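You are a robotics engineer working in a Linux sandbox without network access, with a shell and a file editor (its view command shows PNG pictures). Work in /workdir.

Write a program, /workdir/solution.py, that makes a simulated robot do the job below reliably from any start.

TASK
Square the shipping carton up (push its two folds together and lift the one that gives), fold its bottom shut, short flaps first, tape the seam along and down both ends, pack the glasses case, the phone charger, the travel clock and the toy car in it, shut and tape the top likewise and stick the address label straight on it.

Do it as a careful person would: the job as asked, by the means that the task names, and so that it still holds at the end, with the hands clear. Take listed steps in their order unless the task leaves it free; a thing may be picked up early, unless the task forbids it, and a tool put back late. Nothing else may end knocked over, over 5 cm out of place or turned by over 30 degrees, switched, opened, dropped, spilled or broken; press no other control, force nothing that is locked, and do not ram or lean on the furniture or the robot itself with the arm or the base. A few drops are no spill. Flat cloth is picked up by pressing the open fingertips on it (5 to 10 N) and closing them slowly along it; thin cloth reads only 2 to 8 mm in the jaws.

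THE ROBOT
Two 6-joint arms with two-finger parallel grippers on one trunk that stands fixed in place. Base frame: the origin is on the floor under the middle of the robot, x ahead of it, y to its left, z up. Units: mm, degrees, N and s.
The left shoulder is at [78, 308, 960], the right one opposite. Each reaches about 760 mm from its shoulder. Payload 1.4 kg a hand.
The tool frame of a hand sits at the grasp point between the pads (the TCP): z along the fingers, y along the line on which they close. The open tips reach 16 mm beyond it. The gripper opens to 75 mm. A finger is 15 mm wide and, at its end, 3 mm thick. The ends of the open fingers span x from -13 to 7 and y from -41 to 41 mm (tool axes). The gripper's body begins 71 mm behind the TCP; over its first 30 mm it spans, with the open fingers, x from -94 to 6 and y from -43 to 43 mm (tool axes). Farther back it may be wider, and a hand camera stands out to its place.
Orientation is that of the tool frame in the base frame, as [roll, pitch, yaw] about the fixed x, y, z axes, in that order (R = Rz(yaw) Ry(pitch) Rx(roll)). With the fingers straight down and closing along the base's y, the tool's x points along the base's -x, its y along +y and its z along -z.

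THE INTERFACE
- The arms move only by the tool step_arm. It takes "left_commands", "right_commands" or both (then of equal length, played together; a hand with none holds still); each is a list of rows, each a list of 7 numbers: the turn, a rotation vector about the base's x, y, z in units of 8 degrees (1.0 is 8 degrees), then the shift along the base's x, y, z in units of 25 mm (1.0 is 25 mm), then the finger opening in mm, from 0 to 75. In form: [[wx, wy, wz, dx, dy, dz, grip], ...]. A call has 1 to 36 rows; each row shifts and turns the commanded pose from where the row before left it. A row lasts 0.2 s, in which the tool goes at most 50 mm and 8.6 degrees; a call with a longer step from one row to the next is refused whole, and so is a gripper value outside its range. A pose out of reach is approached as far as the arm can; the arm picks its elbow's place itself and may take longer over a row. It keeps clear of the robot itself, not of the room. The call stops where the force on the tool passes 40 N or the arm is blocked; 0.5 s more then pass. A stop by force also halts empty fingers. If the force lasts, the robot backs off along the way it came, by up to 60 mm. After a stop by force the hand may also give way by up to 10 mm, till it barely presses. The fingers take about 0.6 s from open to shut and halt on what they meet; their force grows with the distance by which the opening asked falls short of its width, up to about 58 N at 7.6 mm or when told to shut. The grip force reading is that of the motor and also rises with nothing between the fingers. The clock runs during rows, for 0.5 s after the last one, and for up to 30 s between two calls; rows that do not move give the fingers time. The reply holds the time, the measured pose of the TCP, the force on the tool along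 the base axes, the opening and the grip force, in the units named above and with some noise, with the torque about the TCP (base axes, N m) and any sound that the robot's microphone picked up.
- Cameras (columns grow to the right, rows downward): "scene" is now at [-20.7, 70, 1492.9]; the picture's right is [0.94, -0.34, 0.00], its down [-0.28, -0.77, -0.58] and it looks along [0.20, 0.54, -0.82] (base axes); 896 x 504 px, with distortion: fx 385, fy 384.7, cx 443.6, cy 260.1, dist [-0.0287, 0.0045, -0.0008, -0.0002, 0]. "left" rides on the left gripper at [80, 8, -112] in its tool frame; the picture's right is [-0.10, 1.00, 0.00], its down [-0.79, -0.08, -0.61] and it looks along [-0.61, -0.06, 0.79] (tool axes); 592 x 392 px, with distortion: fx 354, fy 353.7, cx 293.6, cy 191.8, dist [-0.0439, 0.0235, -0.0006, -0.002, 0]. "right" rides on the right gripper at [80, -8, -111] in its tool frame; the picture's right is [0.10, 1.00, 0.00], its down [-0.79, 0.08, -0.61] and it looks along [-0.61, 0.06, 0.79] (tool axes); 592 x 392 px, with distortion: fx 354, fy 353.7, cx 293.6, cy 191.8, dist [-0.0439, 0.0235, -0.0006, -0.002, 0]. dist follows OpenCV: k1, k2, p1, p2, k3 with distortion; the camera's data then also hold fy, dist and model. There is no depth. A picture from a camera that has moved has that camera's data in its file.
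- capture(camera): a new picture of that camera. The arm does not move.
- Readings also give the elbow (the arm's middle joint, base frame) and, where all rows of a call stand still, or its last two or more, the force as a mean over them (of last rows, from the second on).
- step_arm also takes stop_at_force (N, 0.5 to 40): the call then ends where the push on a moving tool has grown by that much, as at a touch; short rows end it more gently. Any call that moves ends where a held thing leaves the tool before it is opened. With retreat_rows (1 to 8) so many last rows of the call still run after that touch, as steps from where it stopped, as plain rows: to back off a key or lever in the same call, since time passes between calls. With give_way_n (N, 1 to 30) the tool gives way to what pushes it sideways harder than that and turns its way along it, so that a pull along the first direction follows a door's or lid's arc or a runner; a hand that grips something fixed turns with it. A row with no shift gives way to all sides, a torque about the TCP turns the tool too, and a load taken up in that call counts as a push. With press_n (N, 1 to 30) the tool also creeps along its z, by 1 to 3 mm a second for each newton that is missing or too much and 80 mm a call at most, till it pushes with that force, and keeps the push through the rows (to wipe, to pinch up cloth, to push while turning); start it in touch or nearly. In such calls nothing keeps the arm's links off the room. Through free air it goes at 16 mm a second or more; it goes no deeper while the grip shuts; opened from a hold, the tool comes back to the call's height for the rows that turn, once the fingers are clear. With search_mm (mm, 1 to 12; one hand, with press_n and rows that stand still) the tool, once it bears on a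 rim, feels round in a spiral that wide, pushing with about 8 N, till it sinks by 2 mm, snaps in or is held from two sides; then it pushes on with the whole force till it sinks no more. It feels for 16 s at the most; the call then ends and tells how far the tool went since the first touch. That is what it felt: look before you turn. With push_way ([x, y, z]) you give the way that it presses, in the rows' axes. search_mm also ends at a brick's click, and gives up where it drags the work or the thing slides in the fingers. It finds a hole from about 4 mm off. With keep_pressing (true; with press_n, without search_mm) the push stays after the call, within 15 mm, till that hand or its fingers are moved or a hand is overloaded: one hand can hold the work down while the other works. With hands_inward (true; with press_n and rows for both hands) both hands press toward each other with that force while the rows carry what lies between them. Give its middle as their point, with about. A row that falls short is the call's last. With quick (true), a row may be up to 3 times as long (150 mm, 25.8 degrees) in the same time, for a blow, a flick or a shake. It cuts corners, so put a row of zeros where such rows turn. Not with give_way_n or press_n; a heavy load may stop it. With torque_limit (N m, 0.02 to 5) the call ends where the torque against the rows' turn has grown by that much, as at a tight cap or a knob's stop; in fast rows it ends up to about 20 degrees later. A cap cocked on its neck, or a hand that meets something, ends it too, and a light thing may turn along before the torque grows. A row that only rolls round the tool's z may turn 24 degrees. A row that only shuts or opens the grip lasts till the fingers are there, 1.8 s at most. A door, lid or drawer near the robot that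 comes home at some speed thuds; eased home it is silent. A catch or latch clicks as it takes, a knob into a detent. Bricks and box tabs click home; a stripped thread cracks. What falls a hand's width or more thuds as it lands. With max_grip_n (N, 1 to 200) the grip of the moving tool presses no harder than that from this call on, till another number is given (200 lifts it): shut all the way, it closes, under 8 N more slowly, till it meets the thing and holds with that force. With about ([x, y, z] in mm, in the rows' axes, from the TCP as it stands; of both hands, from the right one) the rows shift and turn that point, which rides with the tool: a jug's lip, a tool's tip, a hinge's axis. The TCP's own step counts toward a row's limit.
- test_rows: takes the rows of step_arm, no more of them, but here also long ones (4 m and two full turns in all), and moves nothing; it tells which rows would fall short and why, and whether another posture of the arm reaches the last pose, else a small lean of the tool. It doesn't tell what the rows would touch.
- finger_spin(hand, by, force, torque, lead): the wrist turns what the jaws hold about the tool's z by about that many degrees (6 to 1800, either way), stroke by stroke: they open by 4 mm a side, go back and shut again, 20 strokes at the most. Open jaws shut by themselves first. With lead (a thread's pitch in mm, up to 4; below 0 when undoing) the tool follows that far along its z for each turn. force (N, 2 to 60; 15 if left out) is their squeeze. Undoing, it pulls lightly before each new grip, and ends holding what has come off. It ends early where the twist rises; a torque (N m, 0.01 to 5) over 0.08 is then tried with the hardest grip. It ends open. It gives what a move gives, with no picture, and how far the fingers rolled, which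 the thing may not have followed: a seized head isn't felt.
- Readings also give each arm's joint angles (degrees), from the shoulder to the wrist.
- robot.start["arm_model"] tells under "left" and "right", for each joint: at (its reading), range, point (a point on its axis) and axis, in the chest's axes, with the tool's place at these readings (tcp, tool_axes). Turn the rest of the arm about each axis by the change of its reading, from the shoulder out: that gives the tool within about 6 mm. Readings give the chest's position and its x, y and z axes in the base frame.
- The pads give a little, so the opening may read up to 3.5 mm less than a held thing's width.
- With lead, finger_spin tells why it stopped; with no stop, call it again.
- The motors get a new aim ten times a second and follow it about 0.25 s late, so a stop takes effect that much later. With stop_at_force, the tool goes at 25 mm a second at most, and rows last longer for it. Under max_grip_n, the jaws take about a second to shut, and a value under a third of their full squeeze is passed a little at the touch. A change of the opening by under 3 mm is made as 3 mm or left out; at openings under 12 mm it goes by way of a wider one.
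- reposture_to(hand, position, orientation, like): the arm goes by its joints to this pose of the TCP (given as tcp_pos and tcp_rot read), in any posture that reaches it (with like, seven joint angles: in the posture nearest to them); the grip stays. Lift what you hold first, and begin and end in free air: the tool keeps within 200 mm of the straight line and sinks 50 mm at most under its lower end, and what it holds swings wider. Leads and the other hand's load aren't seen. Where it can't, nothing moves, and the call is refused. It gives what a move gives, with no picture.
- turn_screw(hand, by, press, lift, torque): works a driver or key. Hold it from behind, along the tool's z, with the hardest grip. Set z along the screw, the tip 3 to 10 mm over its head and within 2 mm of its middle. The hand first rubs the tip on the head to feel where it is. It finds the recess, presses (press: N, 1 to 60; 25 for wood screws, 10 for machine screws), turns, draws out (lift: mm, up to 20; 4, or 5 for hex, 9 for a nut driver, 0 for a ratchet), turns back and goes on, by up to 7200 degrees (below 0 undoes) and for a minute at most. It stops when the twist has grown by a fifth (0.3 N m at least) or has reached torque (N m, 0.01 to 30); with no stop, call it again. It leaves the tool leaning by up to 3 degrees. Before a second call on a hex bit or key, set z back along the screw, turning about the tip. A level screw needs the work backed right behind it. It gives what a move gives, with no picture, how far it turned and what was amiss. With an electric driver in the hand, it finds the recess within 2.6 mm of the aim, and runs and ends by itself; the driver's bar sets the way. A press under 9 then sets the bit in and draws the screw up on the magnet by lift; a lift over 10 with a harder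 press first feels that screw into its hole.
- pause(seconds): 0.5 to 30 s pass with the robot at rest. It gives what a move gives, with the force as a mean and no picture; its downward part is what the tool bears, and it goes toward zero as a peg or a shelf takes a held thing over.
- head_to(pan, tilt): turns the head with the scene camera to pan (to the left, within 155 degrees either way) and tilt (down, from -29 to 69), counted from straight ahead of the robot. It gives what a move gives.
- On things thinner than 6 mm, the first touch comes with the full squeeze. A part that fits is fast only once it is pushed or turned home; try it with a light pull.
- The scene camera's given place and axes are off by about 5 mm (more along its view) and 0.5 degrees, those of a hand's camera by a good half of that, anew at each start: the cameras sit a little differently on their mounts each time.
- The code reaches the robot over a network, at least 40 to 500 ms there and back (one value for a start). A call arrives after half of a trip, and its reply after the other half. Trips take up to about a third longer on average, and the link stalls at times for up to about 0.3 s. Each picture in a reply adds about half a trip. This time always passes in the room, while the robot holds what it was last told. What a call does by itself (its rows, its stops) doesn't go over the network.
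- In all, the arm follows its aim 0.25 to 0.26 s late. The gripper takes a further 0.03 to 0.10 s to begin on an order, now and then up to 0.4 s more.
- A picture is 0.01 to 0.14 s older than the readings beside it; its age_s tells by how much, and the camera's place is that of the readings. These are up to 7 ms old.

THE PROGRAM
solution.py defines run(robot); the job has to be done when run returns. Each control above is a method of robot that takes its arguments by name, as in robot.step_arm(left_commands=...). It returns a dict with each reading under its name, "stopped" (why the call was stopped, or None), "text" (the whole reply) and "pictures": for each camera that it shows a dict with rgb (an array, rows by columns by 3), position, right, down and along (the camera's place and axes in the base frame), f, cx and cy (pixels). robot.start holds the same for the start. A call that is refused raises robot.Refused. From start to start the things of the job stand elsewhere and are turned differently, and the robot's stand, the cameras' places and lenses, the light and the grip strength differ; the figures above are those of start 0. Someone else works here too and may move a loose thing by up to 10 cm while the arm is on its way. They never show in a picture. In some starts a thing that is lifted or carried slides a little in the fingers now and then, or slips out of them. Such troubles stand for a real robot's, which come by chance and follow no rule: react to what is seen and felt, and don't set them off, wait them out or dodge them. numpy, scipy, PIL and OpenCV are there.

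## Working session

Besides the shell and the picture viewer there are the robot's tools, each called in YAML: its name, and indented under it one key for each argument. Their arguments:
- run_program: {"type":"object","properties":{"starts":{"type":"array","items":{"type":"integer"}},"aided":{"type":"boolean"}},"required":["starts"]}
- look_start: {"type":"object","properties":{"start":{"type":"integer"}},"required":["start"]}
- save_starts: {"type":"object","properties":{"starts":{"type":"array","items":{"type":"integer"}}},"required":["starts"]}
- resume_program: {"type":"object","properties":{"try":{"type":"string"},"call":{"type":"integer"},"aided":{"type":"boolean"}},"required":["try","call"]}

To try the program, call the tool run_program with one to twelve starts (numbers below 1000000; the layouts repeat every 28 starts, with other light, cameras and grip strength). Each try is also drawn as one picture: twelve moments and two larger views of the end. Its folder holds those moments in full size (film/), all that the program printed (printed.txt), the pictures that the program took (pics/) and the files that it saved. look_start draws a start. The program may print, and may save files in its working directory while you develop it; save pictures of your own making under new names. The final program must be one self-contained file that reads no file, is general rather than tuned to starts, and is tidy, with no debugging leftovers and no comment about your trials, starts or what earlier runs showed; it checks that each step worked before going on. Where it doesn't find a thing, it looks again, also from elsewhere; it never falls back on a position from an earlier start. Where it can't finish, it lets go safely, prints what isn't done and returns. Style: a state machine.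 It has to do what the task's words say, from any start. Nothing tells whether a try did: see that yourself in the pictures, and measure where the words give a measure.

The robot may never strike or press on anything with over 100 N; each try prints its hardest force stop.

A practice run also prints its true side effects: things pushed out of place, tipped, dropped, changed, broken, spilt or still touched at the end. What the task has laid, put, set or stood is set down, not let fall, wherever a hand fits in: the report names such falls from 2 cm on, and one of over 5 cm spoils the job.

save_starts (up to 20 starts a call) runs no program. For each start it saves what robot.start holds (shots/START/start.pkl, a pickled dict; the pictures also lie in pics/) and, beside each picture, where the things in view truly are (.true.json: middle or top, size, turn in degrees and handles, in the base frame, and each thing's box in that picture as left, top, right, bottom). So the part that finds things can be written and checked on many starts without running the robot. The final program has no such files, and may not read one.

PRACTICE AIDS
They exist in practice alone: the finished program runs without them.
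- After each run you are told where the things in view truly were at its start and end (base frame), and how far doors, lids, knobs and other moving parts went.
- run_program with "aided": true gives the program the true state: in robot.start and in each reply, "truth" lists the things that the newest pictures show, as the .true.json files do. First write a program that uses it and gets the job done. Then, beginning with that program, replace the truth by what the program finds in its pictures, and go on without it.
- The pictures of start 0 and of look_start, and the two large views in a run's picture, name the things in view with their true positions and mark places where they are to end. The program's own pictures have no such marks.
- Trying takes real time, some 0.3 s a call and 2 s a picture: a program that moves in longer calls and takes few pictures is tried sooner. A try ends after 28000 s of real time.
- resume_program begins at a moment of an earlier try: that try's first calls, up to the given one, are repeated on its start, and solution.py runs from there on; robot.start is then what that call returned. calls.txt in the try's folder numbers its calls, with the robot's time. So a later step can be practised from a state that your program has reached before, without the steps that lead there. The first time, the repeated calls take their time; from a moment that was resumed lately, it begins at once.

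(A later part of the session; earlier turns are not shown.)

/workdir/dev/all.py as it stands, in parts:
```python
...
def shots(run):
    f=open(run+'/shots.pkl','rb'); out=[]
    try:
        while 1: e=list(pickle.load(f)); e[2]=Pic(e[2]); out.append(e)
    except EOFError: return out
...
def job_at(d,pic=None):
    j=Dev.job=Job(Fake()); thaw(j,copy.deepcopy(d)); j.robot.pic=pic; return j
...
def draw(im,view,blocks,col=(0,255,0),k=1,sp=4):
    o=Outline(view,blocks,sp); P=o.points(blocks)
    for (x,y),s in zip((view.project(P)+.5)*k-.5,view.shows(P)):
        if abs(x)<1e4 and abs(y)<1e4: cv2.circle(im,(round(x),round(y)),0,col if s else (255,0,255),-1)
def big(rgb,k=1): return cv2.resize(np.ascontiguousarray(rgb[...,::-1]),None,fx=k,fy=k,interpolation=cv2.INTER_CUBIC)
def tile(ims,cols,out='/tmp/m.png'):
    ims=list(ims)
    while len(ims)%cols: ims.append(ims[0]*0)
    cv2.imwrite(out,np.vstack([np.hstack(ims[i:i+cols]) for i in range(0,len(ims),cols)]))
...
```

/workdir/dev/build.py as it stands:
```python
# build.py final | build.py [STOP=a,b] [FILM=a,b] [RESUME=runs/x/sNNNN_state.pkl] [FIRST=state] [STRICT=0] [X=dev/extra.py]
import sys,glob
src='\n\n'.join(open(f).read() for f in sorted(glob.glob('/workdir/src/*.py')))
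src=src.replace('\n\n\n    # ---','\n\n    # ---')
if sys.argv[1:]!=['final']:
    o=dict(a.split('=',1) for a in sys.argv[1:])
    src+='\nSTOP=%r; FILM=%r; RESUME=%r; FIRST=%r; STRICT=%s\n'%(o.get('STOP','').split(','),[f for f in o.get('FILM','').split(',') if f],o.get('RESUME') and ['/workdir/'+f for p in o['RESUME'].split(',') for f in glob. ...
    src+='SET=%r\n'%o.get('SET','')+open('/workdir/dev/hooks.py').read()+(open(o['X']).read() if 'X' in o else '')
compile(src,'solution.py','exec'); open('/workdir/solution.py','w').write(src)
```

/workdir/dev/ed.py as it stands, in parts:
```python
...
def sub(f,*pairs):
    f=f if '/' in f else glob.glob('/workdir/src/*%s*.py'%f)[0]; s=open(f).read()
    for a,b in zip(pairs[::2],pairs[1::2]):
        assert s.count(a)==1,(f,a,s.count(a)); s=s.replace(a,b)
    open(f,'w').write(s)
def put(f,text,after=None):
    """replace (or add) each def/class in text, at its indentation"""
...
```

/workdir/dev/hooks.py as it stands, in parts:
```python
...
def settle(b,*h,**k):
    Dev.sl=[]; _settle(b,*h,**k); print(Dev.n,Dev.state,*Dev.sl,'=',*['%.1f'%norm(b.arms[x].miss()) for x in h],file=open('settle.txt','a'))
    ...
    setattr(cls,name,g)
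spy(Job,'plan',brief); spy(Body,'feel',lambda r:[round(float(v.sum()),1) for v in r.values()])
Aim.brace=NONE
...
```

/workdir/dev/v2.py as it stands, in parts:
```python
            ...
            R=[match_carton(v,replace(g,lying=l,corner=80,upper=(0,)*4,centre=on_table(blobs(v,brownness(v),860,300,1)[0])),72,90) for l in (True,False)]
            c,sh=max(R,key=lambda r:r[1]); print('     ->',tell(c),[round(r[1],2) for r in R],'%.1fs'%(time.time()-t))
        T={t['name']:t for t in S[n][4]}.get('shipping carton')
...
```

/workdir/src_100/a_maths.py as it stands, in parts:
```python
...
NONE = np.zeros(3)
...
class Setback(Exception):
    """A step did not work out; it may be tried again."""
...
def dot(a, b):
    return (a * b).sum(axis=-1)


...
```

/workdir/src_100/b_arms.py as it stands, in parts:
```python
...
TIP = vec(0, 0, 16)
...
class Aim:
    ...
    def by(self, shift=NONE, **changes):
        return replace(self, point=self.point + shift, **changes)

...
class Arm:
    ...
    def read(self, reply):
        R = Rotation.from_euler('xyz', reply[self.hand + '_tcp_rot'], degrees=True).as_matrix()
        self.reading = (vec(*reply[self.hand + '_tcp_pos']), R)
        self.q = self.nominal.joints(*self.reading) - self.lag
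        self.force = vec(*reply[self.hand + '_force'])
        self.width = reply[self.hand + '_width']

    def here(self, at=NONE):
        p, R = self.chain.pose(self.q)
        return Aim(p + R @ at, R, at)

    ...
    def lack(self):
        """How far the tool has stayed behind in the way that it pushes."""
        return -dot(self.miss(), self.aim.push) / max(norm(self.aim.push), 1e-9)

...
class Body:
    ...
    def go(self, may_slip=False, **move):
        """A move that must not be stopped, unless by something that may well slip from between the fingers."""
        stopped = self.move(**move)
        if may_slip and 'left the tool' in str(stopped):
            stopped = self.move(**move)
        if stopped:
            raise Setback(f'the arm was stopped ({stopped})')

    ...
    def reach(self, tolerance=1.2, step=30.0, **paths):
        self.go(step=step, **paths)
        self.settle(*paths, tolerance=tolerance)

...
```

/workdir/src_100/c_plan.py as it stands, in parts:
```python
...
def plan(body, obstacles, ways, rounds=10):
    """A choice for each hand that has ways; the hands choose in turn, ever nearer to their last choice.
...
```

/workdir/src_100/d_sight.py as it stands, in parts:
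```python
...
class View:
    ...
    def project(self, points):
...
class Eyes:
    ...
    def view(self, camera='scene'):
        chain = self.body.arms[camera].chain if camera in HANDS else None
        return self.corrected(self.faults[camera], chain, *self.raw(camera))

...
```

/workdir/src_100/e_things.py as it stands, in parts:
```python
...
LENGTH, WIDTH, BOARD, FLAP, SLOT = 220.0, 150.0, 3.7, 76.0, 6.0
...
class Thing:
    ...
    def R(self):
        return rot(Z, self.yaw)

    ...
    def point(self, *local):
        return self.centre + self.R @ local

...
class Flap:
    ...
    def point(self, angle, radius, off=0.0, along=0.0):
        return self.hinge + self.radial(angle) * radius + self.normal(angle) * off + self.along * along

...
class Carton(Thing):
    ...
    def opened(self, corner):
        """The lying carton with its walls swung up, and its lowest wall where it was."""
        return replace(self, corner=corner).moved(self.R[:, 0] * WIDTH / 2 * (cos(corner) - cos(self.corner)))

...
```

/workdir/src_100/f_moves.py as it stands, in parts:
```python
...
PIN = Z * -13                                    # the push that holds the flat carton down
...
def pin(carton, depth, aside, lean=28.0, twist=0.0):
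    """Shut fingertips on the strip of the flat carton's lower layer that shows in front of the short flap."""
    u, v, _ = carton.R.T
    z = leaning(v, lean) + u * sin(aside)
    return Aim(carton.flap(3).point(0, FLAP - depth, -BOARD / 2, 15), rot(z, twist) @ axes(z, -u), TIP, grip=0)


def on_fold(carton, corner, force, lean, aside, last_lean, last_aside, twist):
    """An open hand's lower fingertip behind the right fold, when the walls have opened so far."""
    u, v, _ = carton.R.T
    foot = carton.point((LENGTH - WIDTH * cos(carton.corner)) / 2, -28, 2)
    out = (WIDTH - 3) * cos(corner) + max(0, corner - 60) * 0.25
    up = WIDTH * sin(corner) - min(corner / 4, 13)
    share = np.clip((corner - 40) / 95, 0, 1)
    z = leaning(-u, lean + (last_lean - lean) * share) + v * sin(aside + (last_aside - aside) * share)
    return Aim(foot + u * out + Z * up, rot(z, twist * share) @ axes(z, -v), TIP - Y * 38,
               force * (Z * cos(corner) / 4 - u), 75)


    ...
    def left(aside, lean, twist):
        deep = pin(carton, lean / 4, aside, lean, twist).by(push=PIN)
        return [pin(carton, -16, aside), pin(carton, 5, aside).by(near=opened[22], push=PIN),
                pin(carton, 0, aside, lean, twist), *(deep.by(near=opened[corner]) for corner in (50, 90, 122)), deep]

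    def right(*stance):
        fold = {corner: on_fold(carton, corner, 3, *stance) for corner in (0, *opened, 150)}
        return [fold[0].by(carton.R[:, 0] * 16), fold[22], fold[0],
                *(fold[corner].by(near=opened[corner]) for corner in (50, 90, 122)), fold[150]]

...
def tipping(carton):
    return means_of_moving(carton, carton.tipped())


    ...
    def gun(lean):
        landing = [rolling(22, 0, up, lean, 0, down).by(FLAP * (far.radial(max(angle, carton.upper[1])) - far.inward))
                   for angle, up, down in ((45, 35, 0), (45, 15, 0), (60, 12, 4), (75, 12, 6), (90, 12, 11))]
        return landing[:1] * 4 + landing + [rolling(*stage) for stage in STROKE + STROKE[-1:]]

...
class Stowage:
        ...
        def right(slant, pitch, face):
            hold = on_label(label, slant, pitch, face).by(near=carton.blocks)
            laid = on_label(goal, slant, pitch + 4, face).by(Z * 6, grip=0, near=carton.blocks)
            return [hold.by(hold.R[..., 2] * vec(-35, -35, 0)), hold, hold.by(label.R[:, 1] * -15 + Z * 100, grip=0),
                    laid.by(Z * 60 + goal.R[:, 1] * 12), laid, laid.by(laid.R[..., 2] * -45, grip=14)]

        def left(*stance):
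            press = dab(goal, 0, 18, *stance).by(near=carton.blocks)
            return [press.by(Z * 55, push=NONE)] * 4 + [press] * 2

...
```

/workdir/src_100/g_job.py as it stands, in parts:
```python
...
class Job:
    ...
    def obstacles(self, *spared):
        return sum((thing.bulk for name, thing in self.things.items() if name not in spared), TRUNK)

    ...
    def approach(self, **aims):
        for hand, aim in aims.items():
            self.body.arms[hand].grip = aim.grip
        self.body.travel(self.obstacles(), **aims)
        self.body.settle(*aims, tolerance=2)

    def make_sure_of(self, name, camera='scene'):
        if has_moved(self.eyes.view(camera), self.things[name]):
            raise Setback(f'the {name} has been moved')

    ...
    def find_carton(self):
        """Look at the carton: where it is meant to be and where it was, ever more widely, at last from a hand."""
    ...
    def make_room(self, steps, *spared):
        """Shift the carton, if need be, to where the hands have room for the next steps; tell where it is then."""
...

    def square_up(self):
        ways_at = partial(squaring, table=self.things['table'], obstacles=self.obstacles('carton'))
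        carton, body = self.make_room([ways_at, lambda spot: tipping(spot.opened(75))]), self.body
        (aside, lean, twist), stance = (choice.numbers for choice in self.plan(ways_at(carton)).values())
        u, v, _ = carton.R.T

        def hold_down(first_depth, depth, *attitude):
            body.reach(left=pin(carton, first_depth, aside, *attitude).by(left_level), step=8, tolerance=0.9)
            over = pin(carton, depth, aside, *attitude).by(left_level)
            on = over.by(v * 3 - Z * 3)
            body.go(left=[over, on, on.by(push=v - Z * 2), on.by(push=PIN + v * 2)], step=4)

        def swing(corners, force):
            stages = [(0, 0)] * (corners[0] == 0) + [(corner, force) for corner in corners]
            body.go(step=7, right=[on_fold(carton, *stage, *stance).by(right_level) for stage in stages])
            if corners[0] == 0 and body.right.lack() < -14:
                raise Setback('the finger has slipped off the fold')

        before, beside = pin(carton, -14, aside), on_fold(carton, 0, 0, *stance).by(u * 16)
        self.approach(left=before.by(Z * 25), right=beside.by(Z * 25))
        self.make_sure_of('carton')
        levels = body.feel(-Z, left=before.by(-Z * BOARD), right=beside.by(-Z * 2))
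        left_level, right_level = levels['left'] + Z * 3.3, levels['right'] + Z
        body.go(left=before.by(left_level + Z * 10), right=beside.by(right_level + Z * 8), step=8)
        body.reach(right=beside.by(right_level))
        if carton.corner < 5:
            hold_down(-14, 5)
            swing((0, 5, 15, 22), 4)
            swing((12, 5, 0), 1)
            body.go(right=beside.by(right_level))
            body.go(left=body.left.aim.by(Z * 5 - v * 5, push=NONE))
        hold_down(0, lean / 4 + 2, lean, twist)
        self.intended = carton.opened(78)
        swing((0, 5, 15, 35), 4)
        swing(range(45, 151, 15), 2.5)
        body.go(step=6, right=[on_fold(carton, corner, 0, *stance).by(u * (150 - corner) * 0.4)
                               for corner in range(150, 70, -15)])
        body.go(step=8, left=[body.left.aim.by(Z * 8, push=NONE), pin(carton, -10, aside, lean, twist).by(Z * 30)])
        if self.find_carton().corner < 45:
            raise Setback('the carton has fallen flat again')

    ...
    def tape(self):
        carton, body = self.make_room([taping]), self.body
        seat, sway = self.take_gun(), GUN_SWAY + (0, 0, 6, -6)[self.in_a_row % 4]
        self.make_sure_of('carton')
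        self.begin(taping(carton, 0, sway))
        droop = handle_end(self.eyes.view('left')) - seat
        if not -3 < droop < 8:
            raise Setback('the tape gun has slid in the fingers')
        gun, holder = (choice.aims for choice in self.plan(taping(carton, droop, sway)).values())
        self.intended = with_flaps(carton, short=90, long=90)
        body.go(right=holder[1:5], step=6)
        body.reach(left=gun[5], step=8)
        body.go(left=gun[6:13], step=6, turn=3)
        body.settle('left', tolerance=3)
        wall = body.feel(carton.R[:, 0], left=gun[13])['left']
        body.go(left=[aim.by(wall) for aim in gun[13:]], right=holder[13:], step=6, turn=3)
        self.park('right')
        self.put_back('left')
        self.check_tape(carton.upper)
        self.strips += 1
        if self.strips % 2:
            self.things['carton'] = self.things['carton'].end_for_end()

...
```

View /workdir/runs/100_start78/film.png

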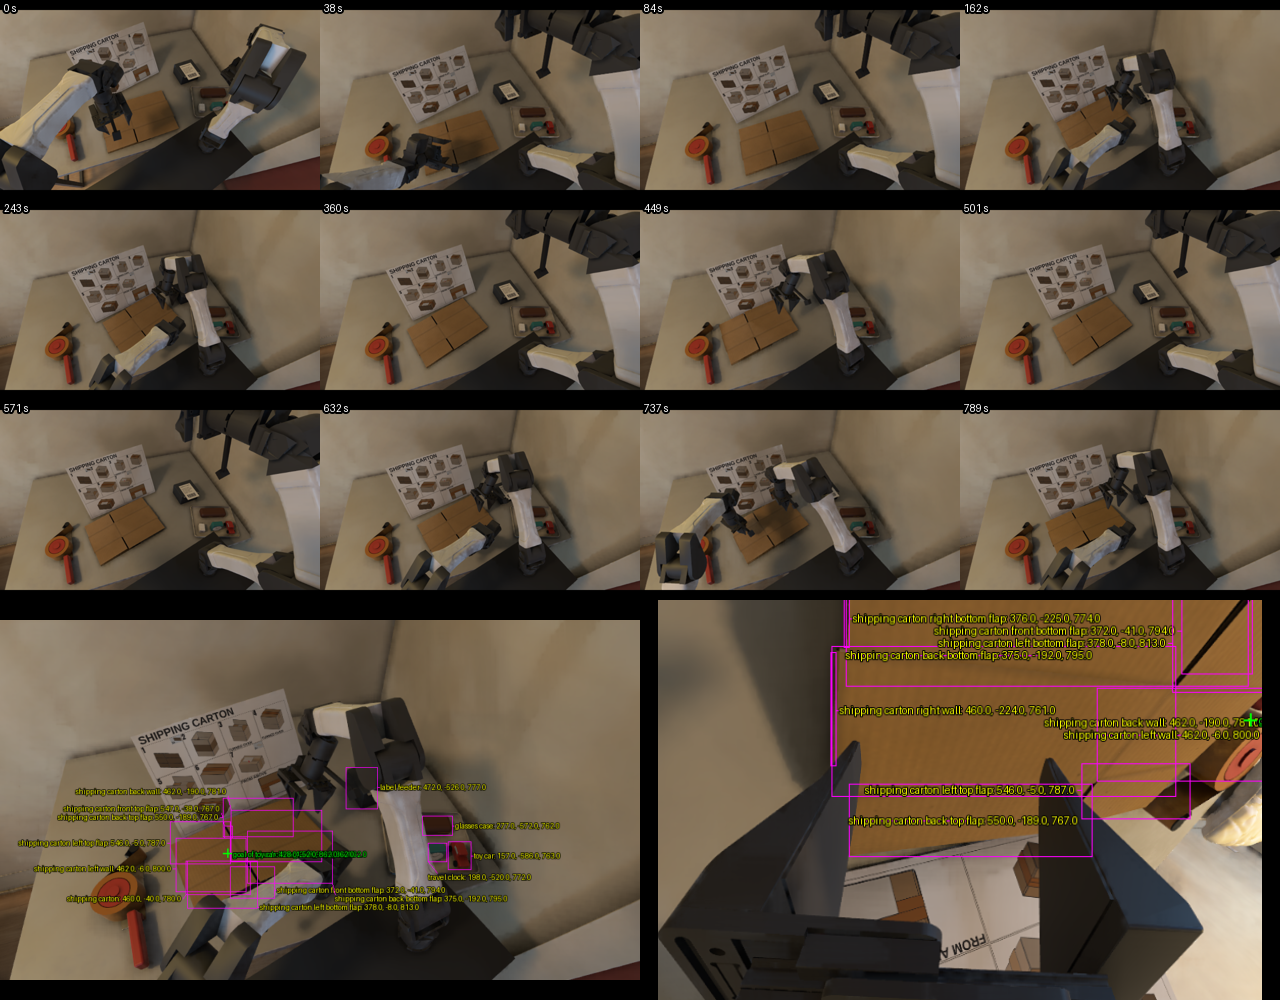

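```bash
cd /workdir && grep square_up runs/100_start78/settle.txt | awk 'NF>5' | head -40;  sed -n '/== square_up 144/,$p' runs/100_start78/log.txt | grep -v "restate\|reco \|back \|seen\|perf\|plan l 25/2" | cut -c1-100 | head -70
```

```text
57 square_up r2.9 = 1.8 1.8
66 square_up r6.1 l2.6 r5.0 r3.6 r2.6 = 1.6 0.8
74 square_up r10.5 r3.8 r3.1 r2.9 = 0.9
79 square_up l6.3 l4.2 l2.9 l2.7 = 0.8
94 square_up l2.7 r6.0 r3.6 = 1.2 1.9
100 square_up l3.5 r2.9 = 1.9 1.3
111 square_up r1.9 r2.2 = 0.8
116 square_up l2.9 l4.9 l2.2 l3.7 = 4.1
126 square_up l3.1 l4.9 l4.6 l5.0 = 6.1
151 square_up l4.3 r3.3 l3.6 l2.6 l3.4 = 3.5 1.6
159 square_up l2.8 r3.0 r3.2 r3.1 = 1.3 1.1
165 square_up r6.0 = 1.5 1.4
174 square_up l6.0 l3.8 r3.7 l3.7 r3.1 l2.5 = 1.4 1.5
182 square_up r8.3 r2.1 r2.0 r1.7 = 1.4
186 square_up l8.5 l2.2 l4.2 = 0.5
196 square_up l1.5 l1.6 l2.0 l1.6 = 2.2
214 square_up l3.1 r2.4 l2.2 l2.4 l2.5 = 2.0 1.0
220 square_up l4.2 r4.9 = 1.8 1.0
228 square_up r3.0 r4.5 r3.2 r2.9 = 2.0
233 square_up l2.4 l4.4 l2.6 l2.0 = 1.5
243 square_up l2.8 l1.6 l1.9 l2.9 = 2.5
268 square_up l3.4 l6.4 l3.2 l2.3 = 5.9 1.7
275 square_up l2.1 r5.4 r6.2 = 1.5 2.0
283 square_up r4.1 r2.2 r2.0 r1.9 = 1.5
286 square_up l5.9 l4.4 = 0.9
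316 square_up l2.8 r4.2 r2.1 = 1.7 1.8
325 square_up l5.6 r4.0 l3.2 r2.6 l3.5 r2.2 l2.0 r2.3 = 1.4 2.2
333 square_up r3.0 r2.1 r1.7 r1.9 = 1.6
338 square_up l5.4 l5.4 l1.9 l1.2 = 1.6
346 square_up l1.8 l6.1 = 0.4
== square_up 144 t 314.3 cpu 81.6
  plan l 12/8 [ -6  36 -11] r 25/25 [25  0 35  0  0]
176 feel l 0,-3,2 p4 w0 r 3,1,3 p4 w75  C=443,-35,742/-86/0
  feel [1.0, 2.0]
177 squa l 2,-4,1 p0 w0 r 2,1,2 p0 w75  C=443,-35,742/-86/0
178 squa r 6,0,5 p0 w75  C=443,-35,742/-86/0
183 hold l 3,-7,4 p0 w0  C=443,-35,742/-86/0
187 hold l -2,-2,-3 p13 w0  C=450,-36,742/-88/0
188 swin r 2,-1,3 p4 w75  C=450,-35,742/-87/0
189 swin r 3,0,5 p1 w75  C=450,-35,742/-87/0
190 squa r 0,1,3 p0 w75  C=450,-35,742/-87/0
191 squa l 2,1,-2 p0 w0  C=450,-35,742/-87/0
192 hold l 0,0,-1 p0 w0  C=450,-35,742/-87/0
197 hold l -4,-2,-3 p13 w0  C=454,-36,742/-87/0
198 swin r -5,20,8 p4 w75  C=463,1,742/-92/0
SETBACK the finger has slipped off the fold ['square_up', 'swing']
== recover 198 t 435.7 cpu 117.2
== square_up 207 t 452.0 cpu 118.1
  plan l 12/8 [ -4  36 -11] r 25/25 [25  0 35  0  0]
222 feel l -1,2,2 p4 w0 r -4,1,3 p4 w75  C=442,-67,742/-85/0
  feel [1.4, 2.2]
223 squa l 0,4,-5 p0 w0 r -4,1,-4 p0 w75  C=442,-67,742/-85/0
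224 squa r -3,1,0 p0 w75  C=442,-67,742/-85/0
229 hold l 1,-1,2 p0 w0  C=442,-67,742/-85/0
234 hold l 0,-1,-3 p13 w0  C=450,-68,742/-87/0
235 swin r -1,1,-1 p4 w75  C=451,-66,742/-87/0
236 swin r -3,2,1 p1 w75  C=451,-65,742/-87/0
237 squa r -3,0,-1 p0 w75  C=451,-65,742/-87/0
238 squa l -1,3,-2 p0 w0  C=450,-65,742/-87/0
239 hold l 0,1,3 p0 w0  C=450,-65,742/-87/0
244 hold l -2,-2,-3 p13 w0  C=454,-66,742/-87/0
245 swin r 11,-1,-1 p4 w75 kbf=3 C=425,-44,826/-79/37
247 swin r -5,10,2 p3 w75  C=462,-27,742/-89/0
249 squa r -2,0,-2 p0 w75  C=462,-27,742/-89/0
250 squa l -1,2,-3 p0 w0  C=462,-27,742/-89/0
SETBACK the carton has fallen flat again ['square_up']
== recover 253 t 571.1 cpu 150.8
== square_up 261 t 578.6 cpu 151.2
  plan l 12/7 [-5 34 -7] r 25/25 [25  0 35  0  0]
277 feel l 1,-2,3 p4 w0 r 1,-1,4 p4 w75  C=439,-95,742/-86/0
  feel [1.9, 2.6]
278 squa l 2,-1,-2 p0 w0 r 0,0,-2 p0 w75  C=439,-95,742/-86/0
279 squa r 3,-1,2 p0 w75  C=439,-95,742/-86/0
284 hold l 3,-4,4 p0 w0  C=439,-95,742/-86/0
287 hold l -3,1,-3 p13 w0  C=446,-96,742/-87/0
288 swin r 0,-2,-1 p4 w75  C=446,-95,742/-87/0
289 swin r -3,-1,1 p1 w75  C=446,-95,742/-87/0
290 squa r -1,-2,0 p0 w75  C=446,-95,742/-87/0
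291 squa l -1,6,-4 p0 w0  C=445,-95,742/-87/0
292 hold l -1,2,-3 p0 w0  C=445,-95,742/-87/0
294 hold l 0,-1,-3 p13 w0  C=453,-95,742/-88/0
295 swin r 11,-3,0 p4 w75  C=422,-74,829/-80/40
297 swin r -2,8,3 p3 w75  C=458,-52,742/-86/0
299 squa r 0,-2,-2 p0 w75  C=458,-52,742/-86/0
300 squa l -1,2,-1 p0 w0  C=458,-52,742/-86/0
SETBACK the carton has fallen flat again ['square_up']
== recover 303 t 692.2 cpu 180.8
== square_up 311 t 699.9 cpu 181.1
  plan l 13/8 [ -4  36 -11] r 25/25 [25  0 35  0  0]
327 feel l -2,0,3 p4 w0 r -1,1,4 p4 w75  C=442,-90,742/-85/0
  feel [1.9, 2.6]
328 squa l -1,1,1 p0 w0 r -3,1,-3 p0 w75  C=442,-90,742/-85/0
329 squa r 1,0,3 p0 w75  C=442,-90,742/-85/0
334 hold l -1,-2,5 p0 w0  C=442,-90,742/-85/0
339 hold l 0,-3,-3 p13 w0  C=451,-91,742/-86/0
340 swin r 3,1,4 p4 w75  C=451,-88,742/-85/0
341 swin r -3,2,2 p1 w75  C=451,-88,742/-85/0
342 squa r 1,0,3 p0 w75  C=451,-88,742/-85/0
343 squa l 0,1,-2 p0 w0  C=450,-88,742/-86/0
344 hold l 0,0,2 p0 w0  C=450,-88,742/-86/0
```

```bash
cd /workdir && for d in runs/100_start*; do echo -n "${d#runs/100_start} "; sed -n '/== square_up/,/== [tr]/p' $d/log.txt | grep -B1 -A9 "feel l" | head -11 | grep -v "feel l\|squa" | sed 's/^[0-9]* //; s/ p[0-9]* w[0-9]* *//; s/,742//; s/ r [0-9]*\/.*//; s/  */ /g' | tr '\n' '|' | cut -c1-220; echo; done
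```

```text
77  plan l 17/17 [ 6 44 -1]| feel [-1.2, 2.2]|hold l 0,-1,3|hold l -1,-2,-2|swin r 3,-2,-1|swin r 2,1,5|

78  plan l 9/6 [-8 38 -9]| feel [2.1, 2.8]|hold l 3,-2,5C=449,-98/-88/0|hold l -5,-3,4C=451,-98/-88/0|swin r -2,22,6C=453,-94,743/-87/1|== recover 81 t 162.5 cpu 44.8|

79  restate l [-3. 4. 2.] False| feel [-1.8, 0.1]|hold l 0,-5,1|hold l -4,-1,-3|swin r 6,0,4|swin r 5,2,2|

80  plan l 10/9 [-7 45 -4]| feel [0.9, 3.6]|hold l -1,0,1|hold l -1,-2,-2|swin r 0,-3,-7|swin r -1,-1,-1|

81  plan l 17/17 [ 7 46 -2]| feel [-0.8, 3.5]|hold l 2,-4,4C=472,9/-74/0|hold l -1,2,-3C=478,9/-75/0|swin r 2,1,-4C=479,11/-75/0|swin r -2,2,1C=479,11/-75/0|

82  plan l 17/17 [ 7 46 0]| feel [1.7, 6.2]|hold l 2,-1,4|hold l 1,-3,5|swin r 3,-3,-2|swin r 2,6,4|

83  restate r [ 0. -2. -0.] False| feel [0.6, 1.6]|hold l -2,2,-2|hold l -3,0,-2|swin r 2,1,0|swin r 1,0,1|

85  restate r [-2. -2. 1.] False| feel [0.4, 1.1]|hold l 2,-2,1C=541,-77/-124/0|hold l -3,-1,-3C=543,-80/-125/0|swin r 6,-1,1C=547,-77/-124/0|swin r 4,1,1C=547,-77/-124/0|

86  plan l 17/17 [ 7 46 0]| feel [-0.5, -5.9]|hold l 1,0,0|hold l -2,-2,-2|swin r 1,-6,-1|swin r -2,-2,5|

87  plan l 13/9 [-3 36 -7]| feel [0.7, 1.0]|hold l 1,-2,2|hold l -3,0,-2|swin r 7,-1,1|swin r 4,-1,5|

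88  plan l 16/16 [ 5 45 -4]| feel [2.8, -0.3]|hold l 0,1,2|hold l -1,-2,-2|swin r 1,-1,-5|swin r -1,1,3|

89  plan l 17/12 [ 8 34 -7]| feel [-1.1, -0.4]|hold l 0,-1,1C=440,84/-104/0|hold l 1,2,-1C=447,81/-106/0|swin r 4,1,0C=448,83/-105/0|swin r 1,3,0C=448,83/-105/0|
```

```bash
cd /workdir && for d in runs/095_start* runs/100_start*; do echo -n "${d#runs/} "; sed -n '/== square_up/,/== tip/p' $d/log.txt | grep "hold\|swin\|squa " | tail -11 | sed 's/^[0-9]* //; s/ p[0-9]* w[0-9]* */ /; s/,742//; s/\(swin\|squa\) . [-0-9,]*//; s/hold l/H/; s/  */ /g; s/\/[-0-9]*\/0//' | tr '\n' '|' | cut -c1-280; echo; done
```

```text
095_start65 H -1,-1,-1 | | | | |H -2,2,-2 |H -1,0,-1 | | lbf=3| | |

095_start66 
095_start67 H 0,4,-2 C=579,144| C=580,145| C=580,145| C=580,145| C=577,147|H -1,0,-1 C=577,147|H -1,5,-3 C=584,143| C=585,144| C=597,159| C=597,159| C=597,159|

095_start68 H -3,-2,-2 | | | | |H -1,2,-2 |H -4,-5,-3 | | | | |

095_start69  |H 1,-3,1 |H 0,3,1 | | | | |H -2,1,-2 |H -7,5,-3 | |SETBACK the finger has slipped off the fold ['square_up', 'swing']|

095_start70 H 0,-4,-1 | | | | |H 0,1,0 |H 1,-4,-1 | | | | |

095_start71 H -1,-2,-2 C=455,253| C=455,255| C=455,255| C=455,255| C=455,255|H -1,1,1 C=455,255|H 0,-3,-2 C=463,255| C=463,256| ltf=3 C=465,263| C=465,263| C=465,263|

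095_start72 H -3,-1,-1 | | | | |H -3,1,-1 |H 0,-2,-1 | | | | |

095_start73 H -3,-1,-3 | | | | |H 1,0,1 |H -3,-2,-3 | | | | |

095_start74 H -1,-1,-1 C=495,202| C=496,205| C=496,205| C=496,205| C=492,206|H -2,1,-1 C=492,206|H 0,0,-2 C=503,203| C=503,204| C=506,218| C=507,218| C=503,217|

095_start75 H -2,2,-2 | | | | |H -2,0,-1 |H -1,3,-3 | | | | |

095_start76 H -3,-1,-1 | | | | |H -1,1,1 |H -2,-2,-1 | | | | |

100_start77 H -1,-2,-2 | | | | |H 0,1,0 |H -1,-2,-2 | | | | |

100_start78  C=442,-90|H -1,-2,5 C=442,-90|H 0,-3,-3 C=451,-91| C=451,-88| C=451,-88| C=451,-88| C=450,-88|H 0,0,2 C=450,-88|H -2,0,-4 C=453,-88| C=454,-42,788/-90/17|SETBACK the finger has slipped off the fold ['square_up', 'swing']|

100_start79 H -4,-1,-3 | | | | |H 1,0,-1 |H -5,0,-5 | | | | |

100_start80 H -1,-2,-2 | | | | |H -1,0,-2 |H 0,-2,-1 | | | | |

100_start81 H -1,2,-3 C=478,9| C=479,11| C=479,11| C=479,11| C=478,11|H 0,3,0 C=478,11|H -2,1,-3 C=484,11| C=484,14| C=484,14| C=484,14| C=484,14|

100_start82 H -1,0,-2 | | | | |H 2,-1,2 |H -1,-3,-3 | | | | |

100_start83 H -3,0,-2 | | | | |H 1,-1,3 |H -2,-2,-2 | | | | |

100_start85 H -3,-1,-3 C=543,-80| C=547,-77| C=547,-77| C=547,-77| C=546,-76|H 0,0,1 C=546,-76|H -4,-1,-5 C=549,-78| C=550,-78| C=556,-71| C=557,-71| C=557,-71|

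100_start86 H -2,-2,-2 | | | | |H -1,2,0 |H -1,-4,-2 | | | | |

100_start87 H -3,0,-2 | | | | |H -1,4,-1 |H -3,-2,-2 | | | | |

100_start88 H -1,-2,-2 | | | | |H 0,-2,0 |H -2,-1,-1 | | | | |

100_start89 H 1,2,-1 C=447,81| C=448,83| C=448,83| C=448,83| C=446,84|H 2,1,0 C=446,84|H -1,1,-1 C=450,82| C=450,82| C=452,89| C=452,89| C=452,89|
```

```bash
cd /workdir && python3 dev/build.py STRICT=1 RESUME='100_start78/s0311*' STOP=tip_over FILM=hold_down,swing,left,right; cat dev/film.py
```

```text
# film.py run first last [size] [scale] [camera]: crops round the carton of the pictures that a run took
exec(open('/workdir/dev/all.py').read())
run=sorted(glob.glob('/workdir/runs/'+sys.argv[1]))[-1]; a,b=map(int,sys.argv[2:4]); o=sys.argv[4:]
size=int(o[0]) if o else 130; k=float(o[1]) if o[1:] else 1.2; cam=o[2] if o[2:] else 'scene'; ims=[]; at=None
for e in shots(run):
    if a<=e[0]<=b and e[1] in cam:
        if e[1]=='scene':
            j=job_at(e[3],e[2]); at=at if at is not None else j.eyes.view().project(j.things['carton'].frame[0]).astype(int); x,y=at
            im=big(np.pad(e[2]['rgb'],((size,size),(size,size),(0,0)))[y+size//8:y+2*size-size//8,x:x+2*size],k)
        else: im=big(e[2]['rgb'],k)
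        cv2.putText(im,str(e[0]),(3,14),0,.5,(0,255,255)); ims.append(im)
tile(ims,min(len(ims),1300//ims[0].shape[1]))
```

resume_program:
  try: "100_start78"
  call: 311
  aided: true

```text
start 78: the program ran to its end; ended at 839 s after 158 calls; force stops 0; side effects: none; picture: runs/101_start78/film.png
truly, at the start (base frame, mm): shipping carton middle [383.0, -57.0, 742.0], turned -102.0 degrees; glasses case middle [277.0, -572.0, 762.0], turned -120.0 degrees; shipping carton inside top [339.0, -48.0, 818.0], turned -102.0 degrees; phone charger middle [241.0, -458.0, 758.0], turned -126.0 degrees; travel clock middle [198.0, -520.0, 772.0], turned -117.0 degrees; toy car middle [157.0, -586.0, 763.0], turned -119.0 degrees; address label middle [447.0, -522.0, 815.0], turned -99.0 degrees; shipping carton left bottom flap middle [307.0, -6.0, 748.0], turned to 0.0 degrees (shut 90.0, open 0.0); shipping carton front bottom flap middle [296.0, -39.0, 742.0], turned to 0.0 degrees (shut 90.0, open 0.0); lost property tray middle [238.0, -547.0, 747.0], turned -122.0 degrees; shipping carton left wall middle [390.0, -23.0, 748.0], turned to 2.0 degrees (shut 90.0, open 0.0); shipping carton back bottom flap middle [266.0, -186.0, 751.0], turned to 0.0 degrees (shut 90.0, open 0.0); shipping carton back wall middle [353.0, -204.0, 751.0], turned to 178.0 degrees (shut 90.0, open 0.0); shipping carton right bottom flap middle [262.0, -221.0, 744.0], turned to -0.0 degrees (shut 90.0, open 0.0); shipping carton left top flap middle [473.0, -40.0, 748.0], turned to 0.0 degrees (shut 90.0, open 0.0); shipping carton front top flap middle [470.0, -75.0, 742.0], turned to 0.0 degrees (shut 90.0, open 0.0)
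truly, at the end (base frame, mm): shipping carton middle [459.0, -82.0, 742.0], turned -83.0 degrees; glasses case middle [277.0, -572.0, 762.0], turned -120.0 degrees; shipping carton inside top [414.0, -87.0, 819.0], turned -83.0 degrees; phone charger middle [241.0, -458.0, 758.0], turned -126.0 degrees; travel clock middle [198.0, -520.0, 772.0], turned -117.0 degrees; toy car middle [157.0, -586.0, 763.0], turned -119.0 degrees; address label middle [447.0, -522.0, 815.0], turned -99.0 degrees
truly, parts that move: shipping carton left bottom flap turns from 90 (shut) to 0 (open) degrees: 0 at the start, -1.1 to 0.5 on the way, -0.3 at the end; shipping carton front bottom flap turns from 90 (shut) to 0 (open) degrees: 0 at the start, -0.7 to 1.6 on the way, -0 at the end; shipping carton left wall turns from 90 (shut) to 0 (open) degrees: 2 at the start, 2 to 135 on the way, 86.2 at the end; shipping carton back bottom flap turns from 90 (shut) to 0 (open) degrees: 0 at the start, -0.5 to 2.7 on the way, 0.2 at the end; shipping carton back wall turns from 90 (shut) to 0 (open) degrees: 178 at the start, 45 to 178 on the way, 93.8 at the end; shipping carton right bottom flap turns from 90 (shut) to 0 (open) degrees: -0 at the start, -2.2 to 0.7 on the way, 0.7 at the end; shipping carton left top flap turns from 90 (shut) to 0 (open) degrees: 0 at the start, -0.9 to 0 on the way, -0.2 at the end; shipping carton front top flap turns from 90 (shut) to 0 (open) degrees: 0 at the start, -1.7 to 0.8 on the way, 0.4 at the end
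```

```bash
cd /workdir && cut -c1-140 runs/101_start78/log.txt | head -44
```

```text
resumed 311 square_up 0.9
== square_up 311 t 0 cpu 0.7
  plan l 25/24 [129  -1   4   7 198] r 25/25 [120   0   0   0 180]
318 perf l 1,3,-3 p0 w0 r 2,1,-1 p0 w0  C=443,-91,742/-85/0
  seen 320 (453 -164 -84.4) L c2 [0 0 0 0] -> (455 -163 -84.6) L c2 [0 0 0 0] 0.95 err [ 5.  3. -0.] 0.4 
  seen 320 (469 -125 -85.4) L c2 [0 0 0 0] -> (455 -163 -84.6) L c2 [0 0 0 0] 0.95 err [ 5.  3. -0.] 0.4 
  plan l 12/9 [ -5  36 -10] r 25/25 [25  0 35  0  0]
323 feel l -2,-1,3 p4 w0 r 2,-2,4 p4 w75  C=443,-91,742/-85/0
  feel [1.9, 2.6]
324 squa l -1,1,-4 p0 w0 r 0,-1,-2 p0 w75  C=443,-91,742/-85/0
325 squa r 4,-1,3 p0 w75  C=443,-91,742/-85/0
330 hold l 0,-2,3 p0 w0  C=443,-91,742/-85/0
338 hold l 0,-3,3 p0 w0  C=448,-91,742/-86/0
342 hold l 1,-6,5 p0 w0  C=451,-92,742/-86/0
346 hold l 3,-4,0 p2 w0  C=453,-93,742/-87/0
350 hold l 1,-5,-3 p13 w0  C=453,-93,742/-87/0
354 swin r 0,-3,0 p0 w75  C=453,-93,742/-87/0
358 swin r -1,-2,1 p4 w75 rw=3 C=453,-92,742/-87/0
362 swin r 1,-1,-3 p4 w75 rw=6 C=453,-91,742/-86/0
366 swin r 6,-1,-3 p4 w75 rw=6 C=452,-87,771/-84/13
370 swin r 6,-4,-3 p4 w75 rw=6 C=445,-84,795/-83/25
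374 swin r 4,2,0 p1 w75 rw=5 C=458,-82,742/-83/0
378 swin r -3,2,3 p1 w75 rw=5 C=458,-82,742/-83/0
382 swin r -3,3,3 p1 w75 rw=5 C=458,-82,742/-83/0
386 squa r 0,0,2 p0 w75 rw=5 C=458,-82,742/-83/0
387 squa l -2,0,-3 p0 w0 rw=5 C=458,-82,742/-83/0
388 hold l 0,-1,1 p0 w0 rw=5 C=458,-82,742/-83/0
396 hold l 0,2,-2 p0 w0 rw=5 C=458,-82,742/-83/0
400 hold l -1,1,-1 p0 w0 rw=5 C=458,-83,742/-83/0
404 hold l -1,1,-1 p2 w0 rw=5 C=458,-83,742/-83/0
408 hold l -3,1,-5 p13 w0 rw=5 C=458,-83,742/-83/0
412 swin r -1,-1,1 p0 w75 rw=5 C=458,-83,742/-83/0
416 swin r -2,7,3 p4 w75 rw=5 C=458,-83,742/-83/0
420 swin r -1,8,2 p4 w75 rw=9 C=458,-83,742/-83/0
424 swin r -2,9,3 p4 w75 rw=19 C=458,-82,742/-83/0
428 swin r -2,7,0 p4 w75 rw=36 C=458,-82,742/-83/0
432 swin r -2,3,-2 p3 w75 rw=43 C=458,-82,742/-83/0
436 swin r -3,0,0 p3 w75 rw=57 C=458,-82,742/-83/0
440 swin r -3,1,-1 p3 w75 rw=71 C=458,-82,742/-83/0
444 swin r -4,1,0 p2 w75 rw=86 C=458,-82,742/-83/0
448 swin r -5,3,4 p3 w75 rw=101 C=458,-82,742/-83/0
452 swin r -1,6,4 p3 w75 rw=116 C=458,-82,742/-83/0
456 swin r -2,9,7 p3 w75 rw=132 C=458,-82,742/-83/0
460 swin r -1,-5,31 p3 w75 rw=135 C=458,-82,742/-83/0
```

```bash
cd /workdir && cat > /tmp/t.py <<'E'
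exec(open('/workdir/dev/all.py').read())
S={e[0]:e for e in shots('runs/101_start78')}; ims=[]
for n in (333,341,345,349,353,365,399,411):
    e=S[n]; j=job_at(e[3],e[2]); v=j.eyes.view(e[1]); im=big(e[2]['rgb'],3); draw(im,v,j.things['carton'].blocks,k=3,sp=1)
    x,y=(v.project(j.body.left.here(TIP).point[None])[0]*3).astype(int); cv2.circle(im,(x,y),2,(0,0,255))
    im=(255*(im/255)**.6).astype(np.uint8)[y-170:y+130,x-190:x+190].copy(); cv2.putText(im,str(n)+e[1],(3,14),0,.5,(0,255,255)); ims.append(im)
tile(ims,4)
E
python3 /tmp/t.py
```

```text
(no output)
```

View /tmp/m.png

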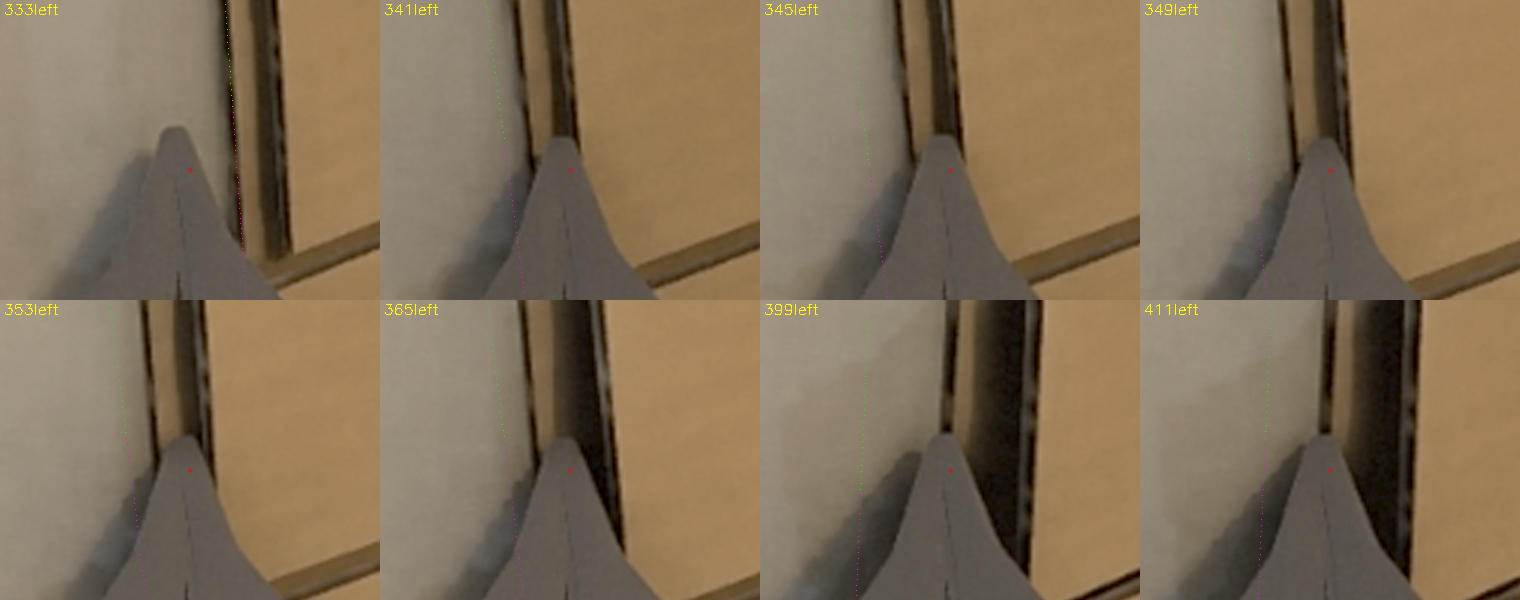

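```bash
cd /workdir && cat > /tmp/e.py <<'E'
exec(open('/workdir/dev/ed.py').read())
put('g_job','''
    def square_up(self):
        ways_at = partial(squaring, table=self.things['table'], obstacles=self.obstacles('carton'))
        carton, body = self.make_room([ways_at, lambda spot: tipping(spot.opened(75))]), self.body
        (aside, lean, twist), stance = (choice.numbers for choice in self.plan(ways_at(carton)).values())
        u, v, _ = carton.R.T

        def hold_down(first_depth, depth, *attitude):
            body.reach(left=pin(carton, first_depth, aside, *attitude).by(level), step=8, tolerance=0.9)
            over = pin(carton, depth, aside, *attitude).by(level)
            on = over.by(v * 3 - Z * 3)
            body.go(left=[over, on, on.by(push=v - Z * 2), on.by(push=PIN + v * 2), on.by(push=PIN)], step=4)

        def swing(corners, force):
            sliding_in = [aim.by(push=Z * -2) for aim in (beside, at_fold) if corners[0] == 0]
            body.go(step=7, right=sliding_in + [on_fold(carton, corner, force, *stance) for corner in corners])
            if sliding_in and body.right.lack() < -14:
                raise Setback('the finger has slipped off the fold')

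        before, at_fold = pin(carton, -14, aside), on_fold(carton, 0, 0, *stance)
        beside = at_fold.by(u * 16)
        self.approach(left=before.by(Z * 25), right=beside.by(Z * 25))
        self.make_sure_of('carton')
        level = body.feel('left', -Z, before.by(-Z * BOARD)) + Z * 3.3
        body.go(left=before.by(level + Z * 10), right=beside.by(Z * 6), step=8)
        body.settle('right', tolerance=2)
        if carton.corner < 5:
            hold_down(-14, 5)
            swing((0, 5, 15, 22), 4)
            swing((12, 5, 0), 1)
            body.go(right=beside)
            body.go(left=body.left.aim.by(Z * 5 - v * 5, push=NONE))
        hold_down(0, lean / 4 + 2, lean, twist)
        self.intended = carton.opened(78)
        swing((0, 5, 15, 35), 4)
        swing(range(45, 151, 15), 2.5)
        body.go(step=6, right=[on_fold(carton, corner, 0, *stance).by(u * (150 - corner) * 0.4)
                               for corner in range(150, 70, -15)])
        body.go(step=8, left=[body.left.aim.by(Z * 8, push=NONE), pin(carton, -10, aside, lean, twist).by(Z * 30)])
        if self.find_carton().corner < 45:
            raise Setback('the carton has fallen flat again')
''')
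put('b_arms','''
    def feel(self, hand, way, aim):
        """Press lightly on a surface at an aim; tell by how much it lies off the aim."""
        self.go(step=5, **{hand: [aim.by(push=NONE), aim.by(way, push=way * 4)]})
        return way * dot(self.arms[hand].here(aim.at).point - aim.point, way)
''')
sub('g_job',"body.feel(carton.R[:, 0], left=gun[13])['left']","body.feel('left', carton.R[:, 0], gun[13])")
sub('f_moves','/ 2, -28, 2)','/ 2, -50, 2)')
sub('/workdir/dev/hooks.py',"lambda r:[round(float(v.sum()),1) for v in r.values()]","lambda r:r")
E
python3 /tmp/e.py; python3 dev/build.py STRICT=3 RESUME='100_start78/s0089*' STOP=tip_over SET='job.setbacks=1'
```

```text
(no output)
```

resume_program:
  try: "100_start78"
  call: 89
  aided: true

```text
start 78: the program ran to its end; ended at 306 s after 47 calls; force stops 0; side effects: none; picture: runs/102_start78/film.png
truly, at the start (base frame, mm): shipping carton middle [383.0, -57.0, 742.0], turned -102.0 degrees; glasses case middle [277.0, -572.0, 762.0], turned -120.0 degrees; shipping carton inside top [339.0, -48.0, 818.0], turned -102.0 degrees; phone charger middle [241.0, -458.0, 758.0], turned -126.0 degrees; travel clock middle [198.0, -520.0, 772.0], turned -117.0 degrees; toy car middle [157.0, -586.0, 763.0], turned -119.0 degrees; address label middle [447.0, -522.0, 815.0], turned -99.0 degrees; shipping carton left bottom flap middle [307.0, -6.0, 748.0], turned to 0.0 degrees (shut 90.0, open 0.0); shipping carton front bottom flap middle [296.0, -39.0, 742.0], turned to 0.0 degrees (shut 90.0, open 0.0); lost property tray middle [238.0, -547.0, 747.0], turned -122.0 degrees; shipping carton left wall middle [390.0, -23.0, 748.0], turned to 2.0 degrees (shut 90.0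, open 0.0); shipping carton back bottom flap middle [266.0, -186.0, 751.0], turned to 0.0 degrees (shut 90.0, open 0.0); shipping carton back wall middle [353.0, -204.0, 751.0], turned to 178.0 degrees (shut 90.0, open 0.0); shipping carton right bottom flap middle [262.0, -221.0, 744.0], turned to -0.0 degrees (shut 90.0, open 0.0); shipping carton left top flap middle [473.0, -40.0, 748.0], turned to 0.0 degrees (shut 90.0, open 0.0); shipping carton front top flap middle [470.0, -75.0, 742.0], turned to 0.0 degrees (shut 90.0, open 0.0)
truly, at the end (base frame, mm): shipping carton middle [457.0, -120.0, 742.0], turned -87.0 degrees; glasses case middle [277.0, -572.0, 762.0], turned -120.0 degrees; phone charger middle [241.0, -458.0, 758.0], turned -126.0 degrees; travel clock middle [198.0, -520.0, 772.0], turned -117.0 degrees; toy car middle [157.0, -586.0, 763.0], turned -119.0 degrees; address label middle [447.0, -522.0, 815.0], turned -99.0 degrees
truly, parts that move: shipping carton left bottom flap turns from 90 (shut) to 0 (open) degrees: 0 at the start, 0 to 0.5 on the way, 0.3 at the end; shipping carton front bottom flap turns from 90 (shut) to 0 (open) degrees: 0 at the start, 0 to 0.2 on the way, -0 at the end; shipping carton left wall turns from 90 (shut) to 0 (open) degrees: 2 at the start, 2 to 135 on the way, 85.5 at the end; shipping carton back bottom flap turns from 90 (shut) to 0 (open) degrees: 0 at the start, 0 to 0 on the way, 0 at the end; shipping carton back wall turns from 90 (shut) to 0 (open) degrees: 178 at the start, 45 to 178 on the way, 94.5 at the end; shipping carton right bottom flap turns from 90 (shut) to 0 (open) degrees: -0 at the start, -0 to 2.4 on the way, 1.5 at the end; shipping carton left top flap turns from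 90 (shut) to 0 (open) degrees: 0 at the start, 0 to 0 on the way, 0 at the end; shipping carton front top flap turns from 90 (shut) to 0 (open) degrees: 0 at the start, -1.7 to 0.2 on the way, 0.2 at the end
```

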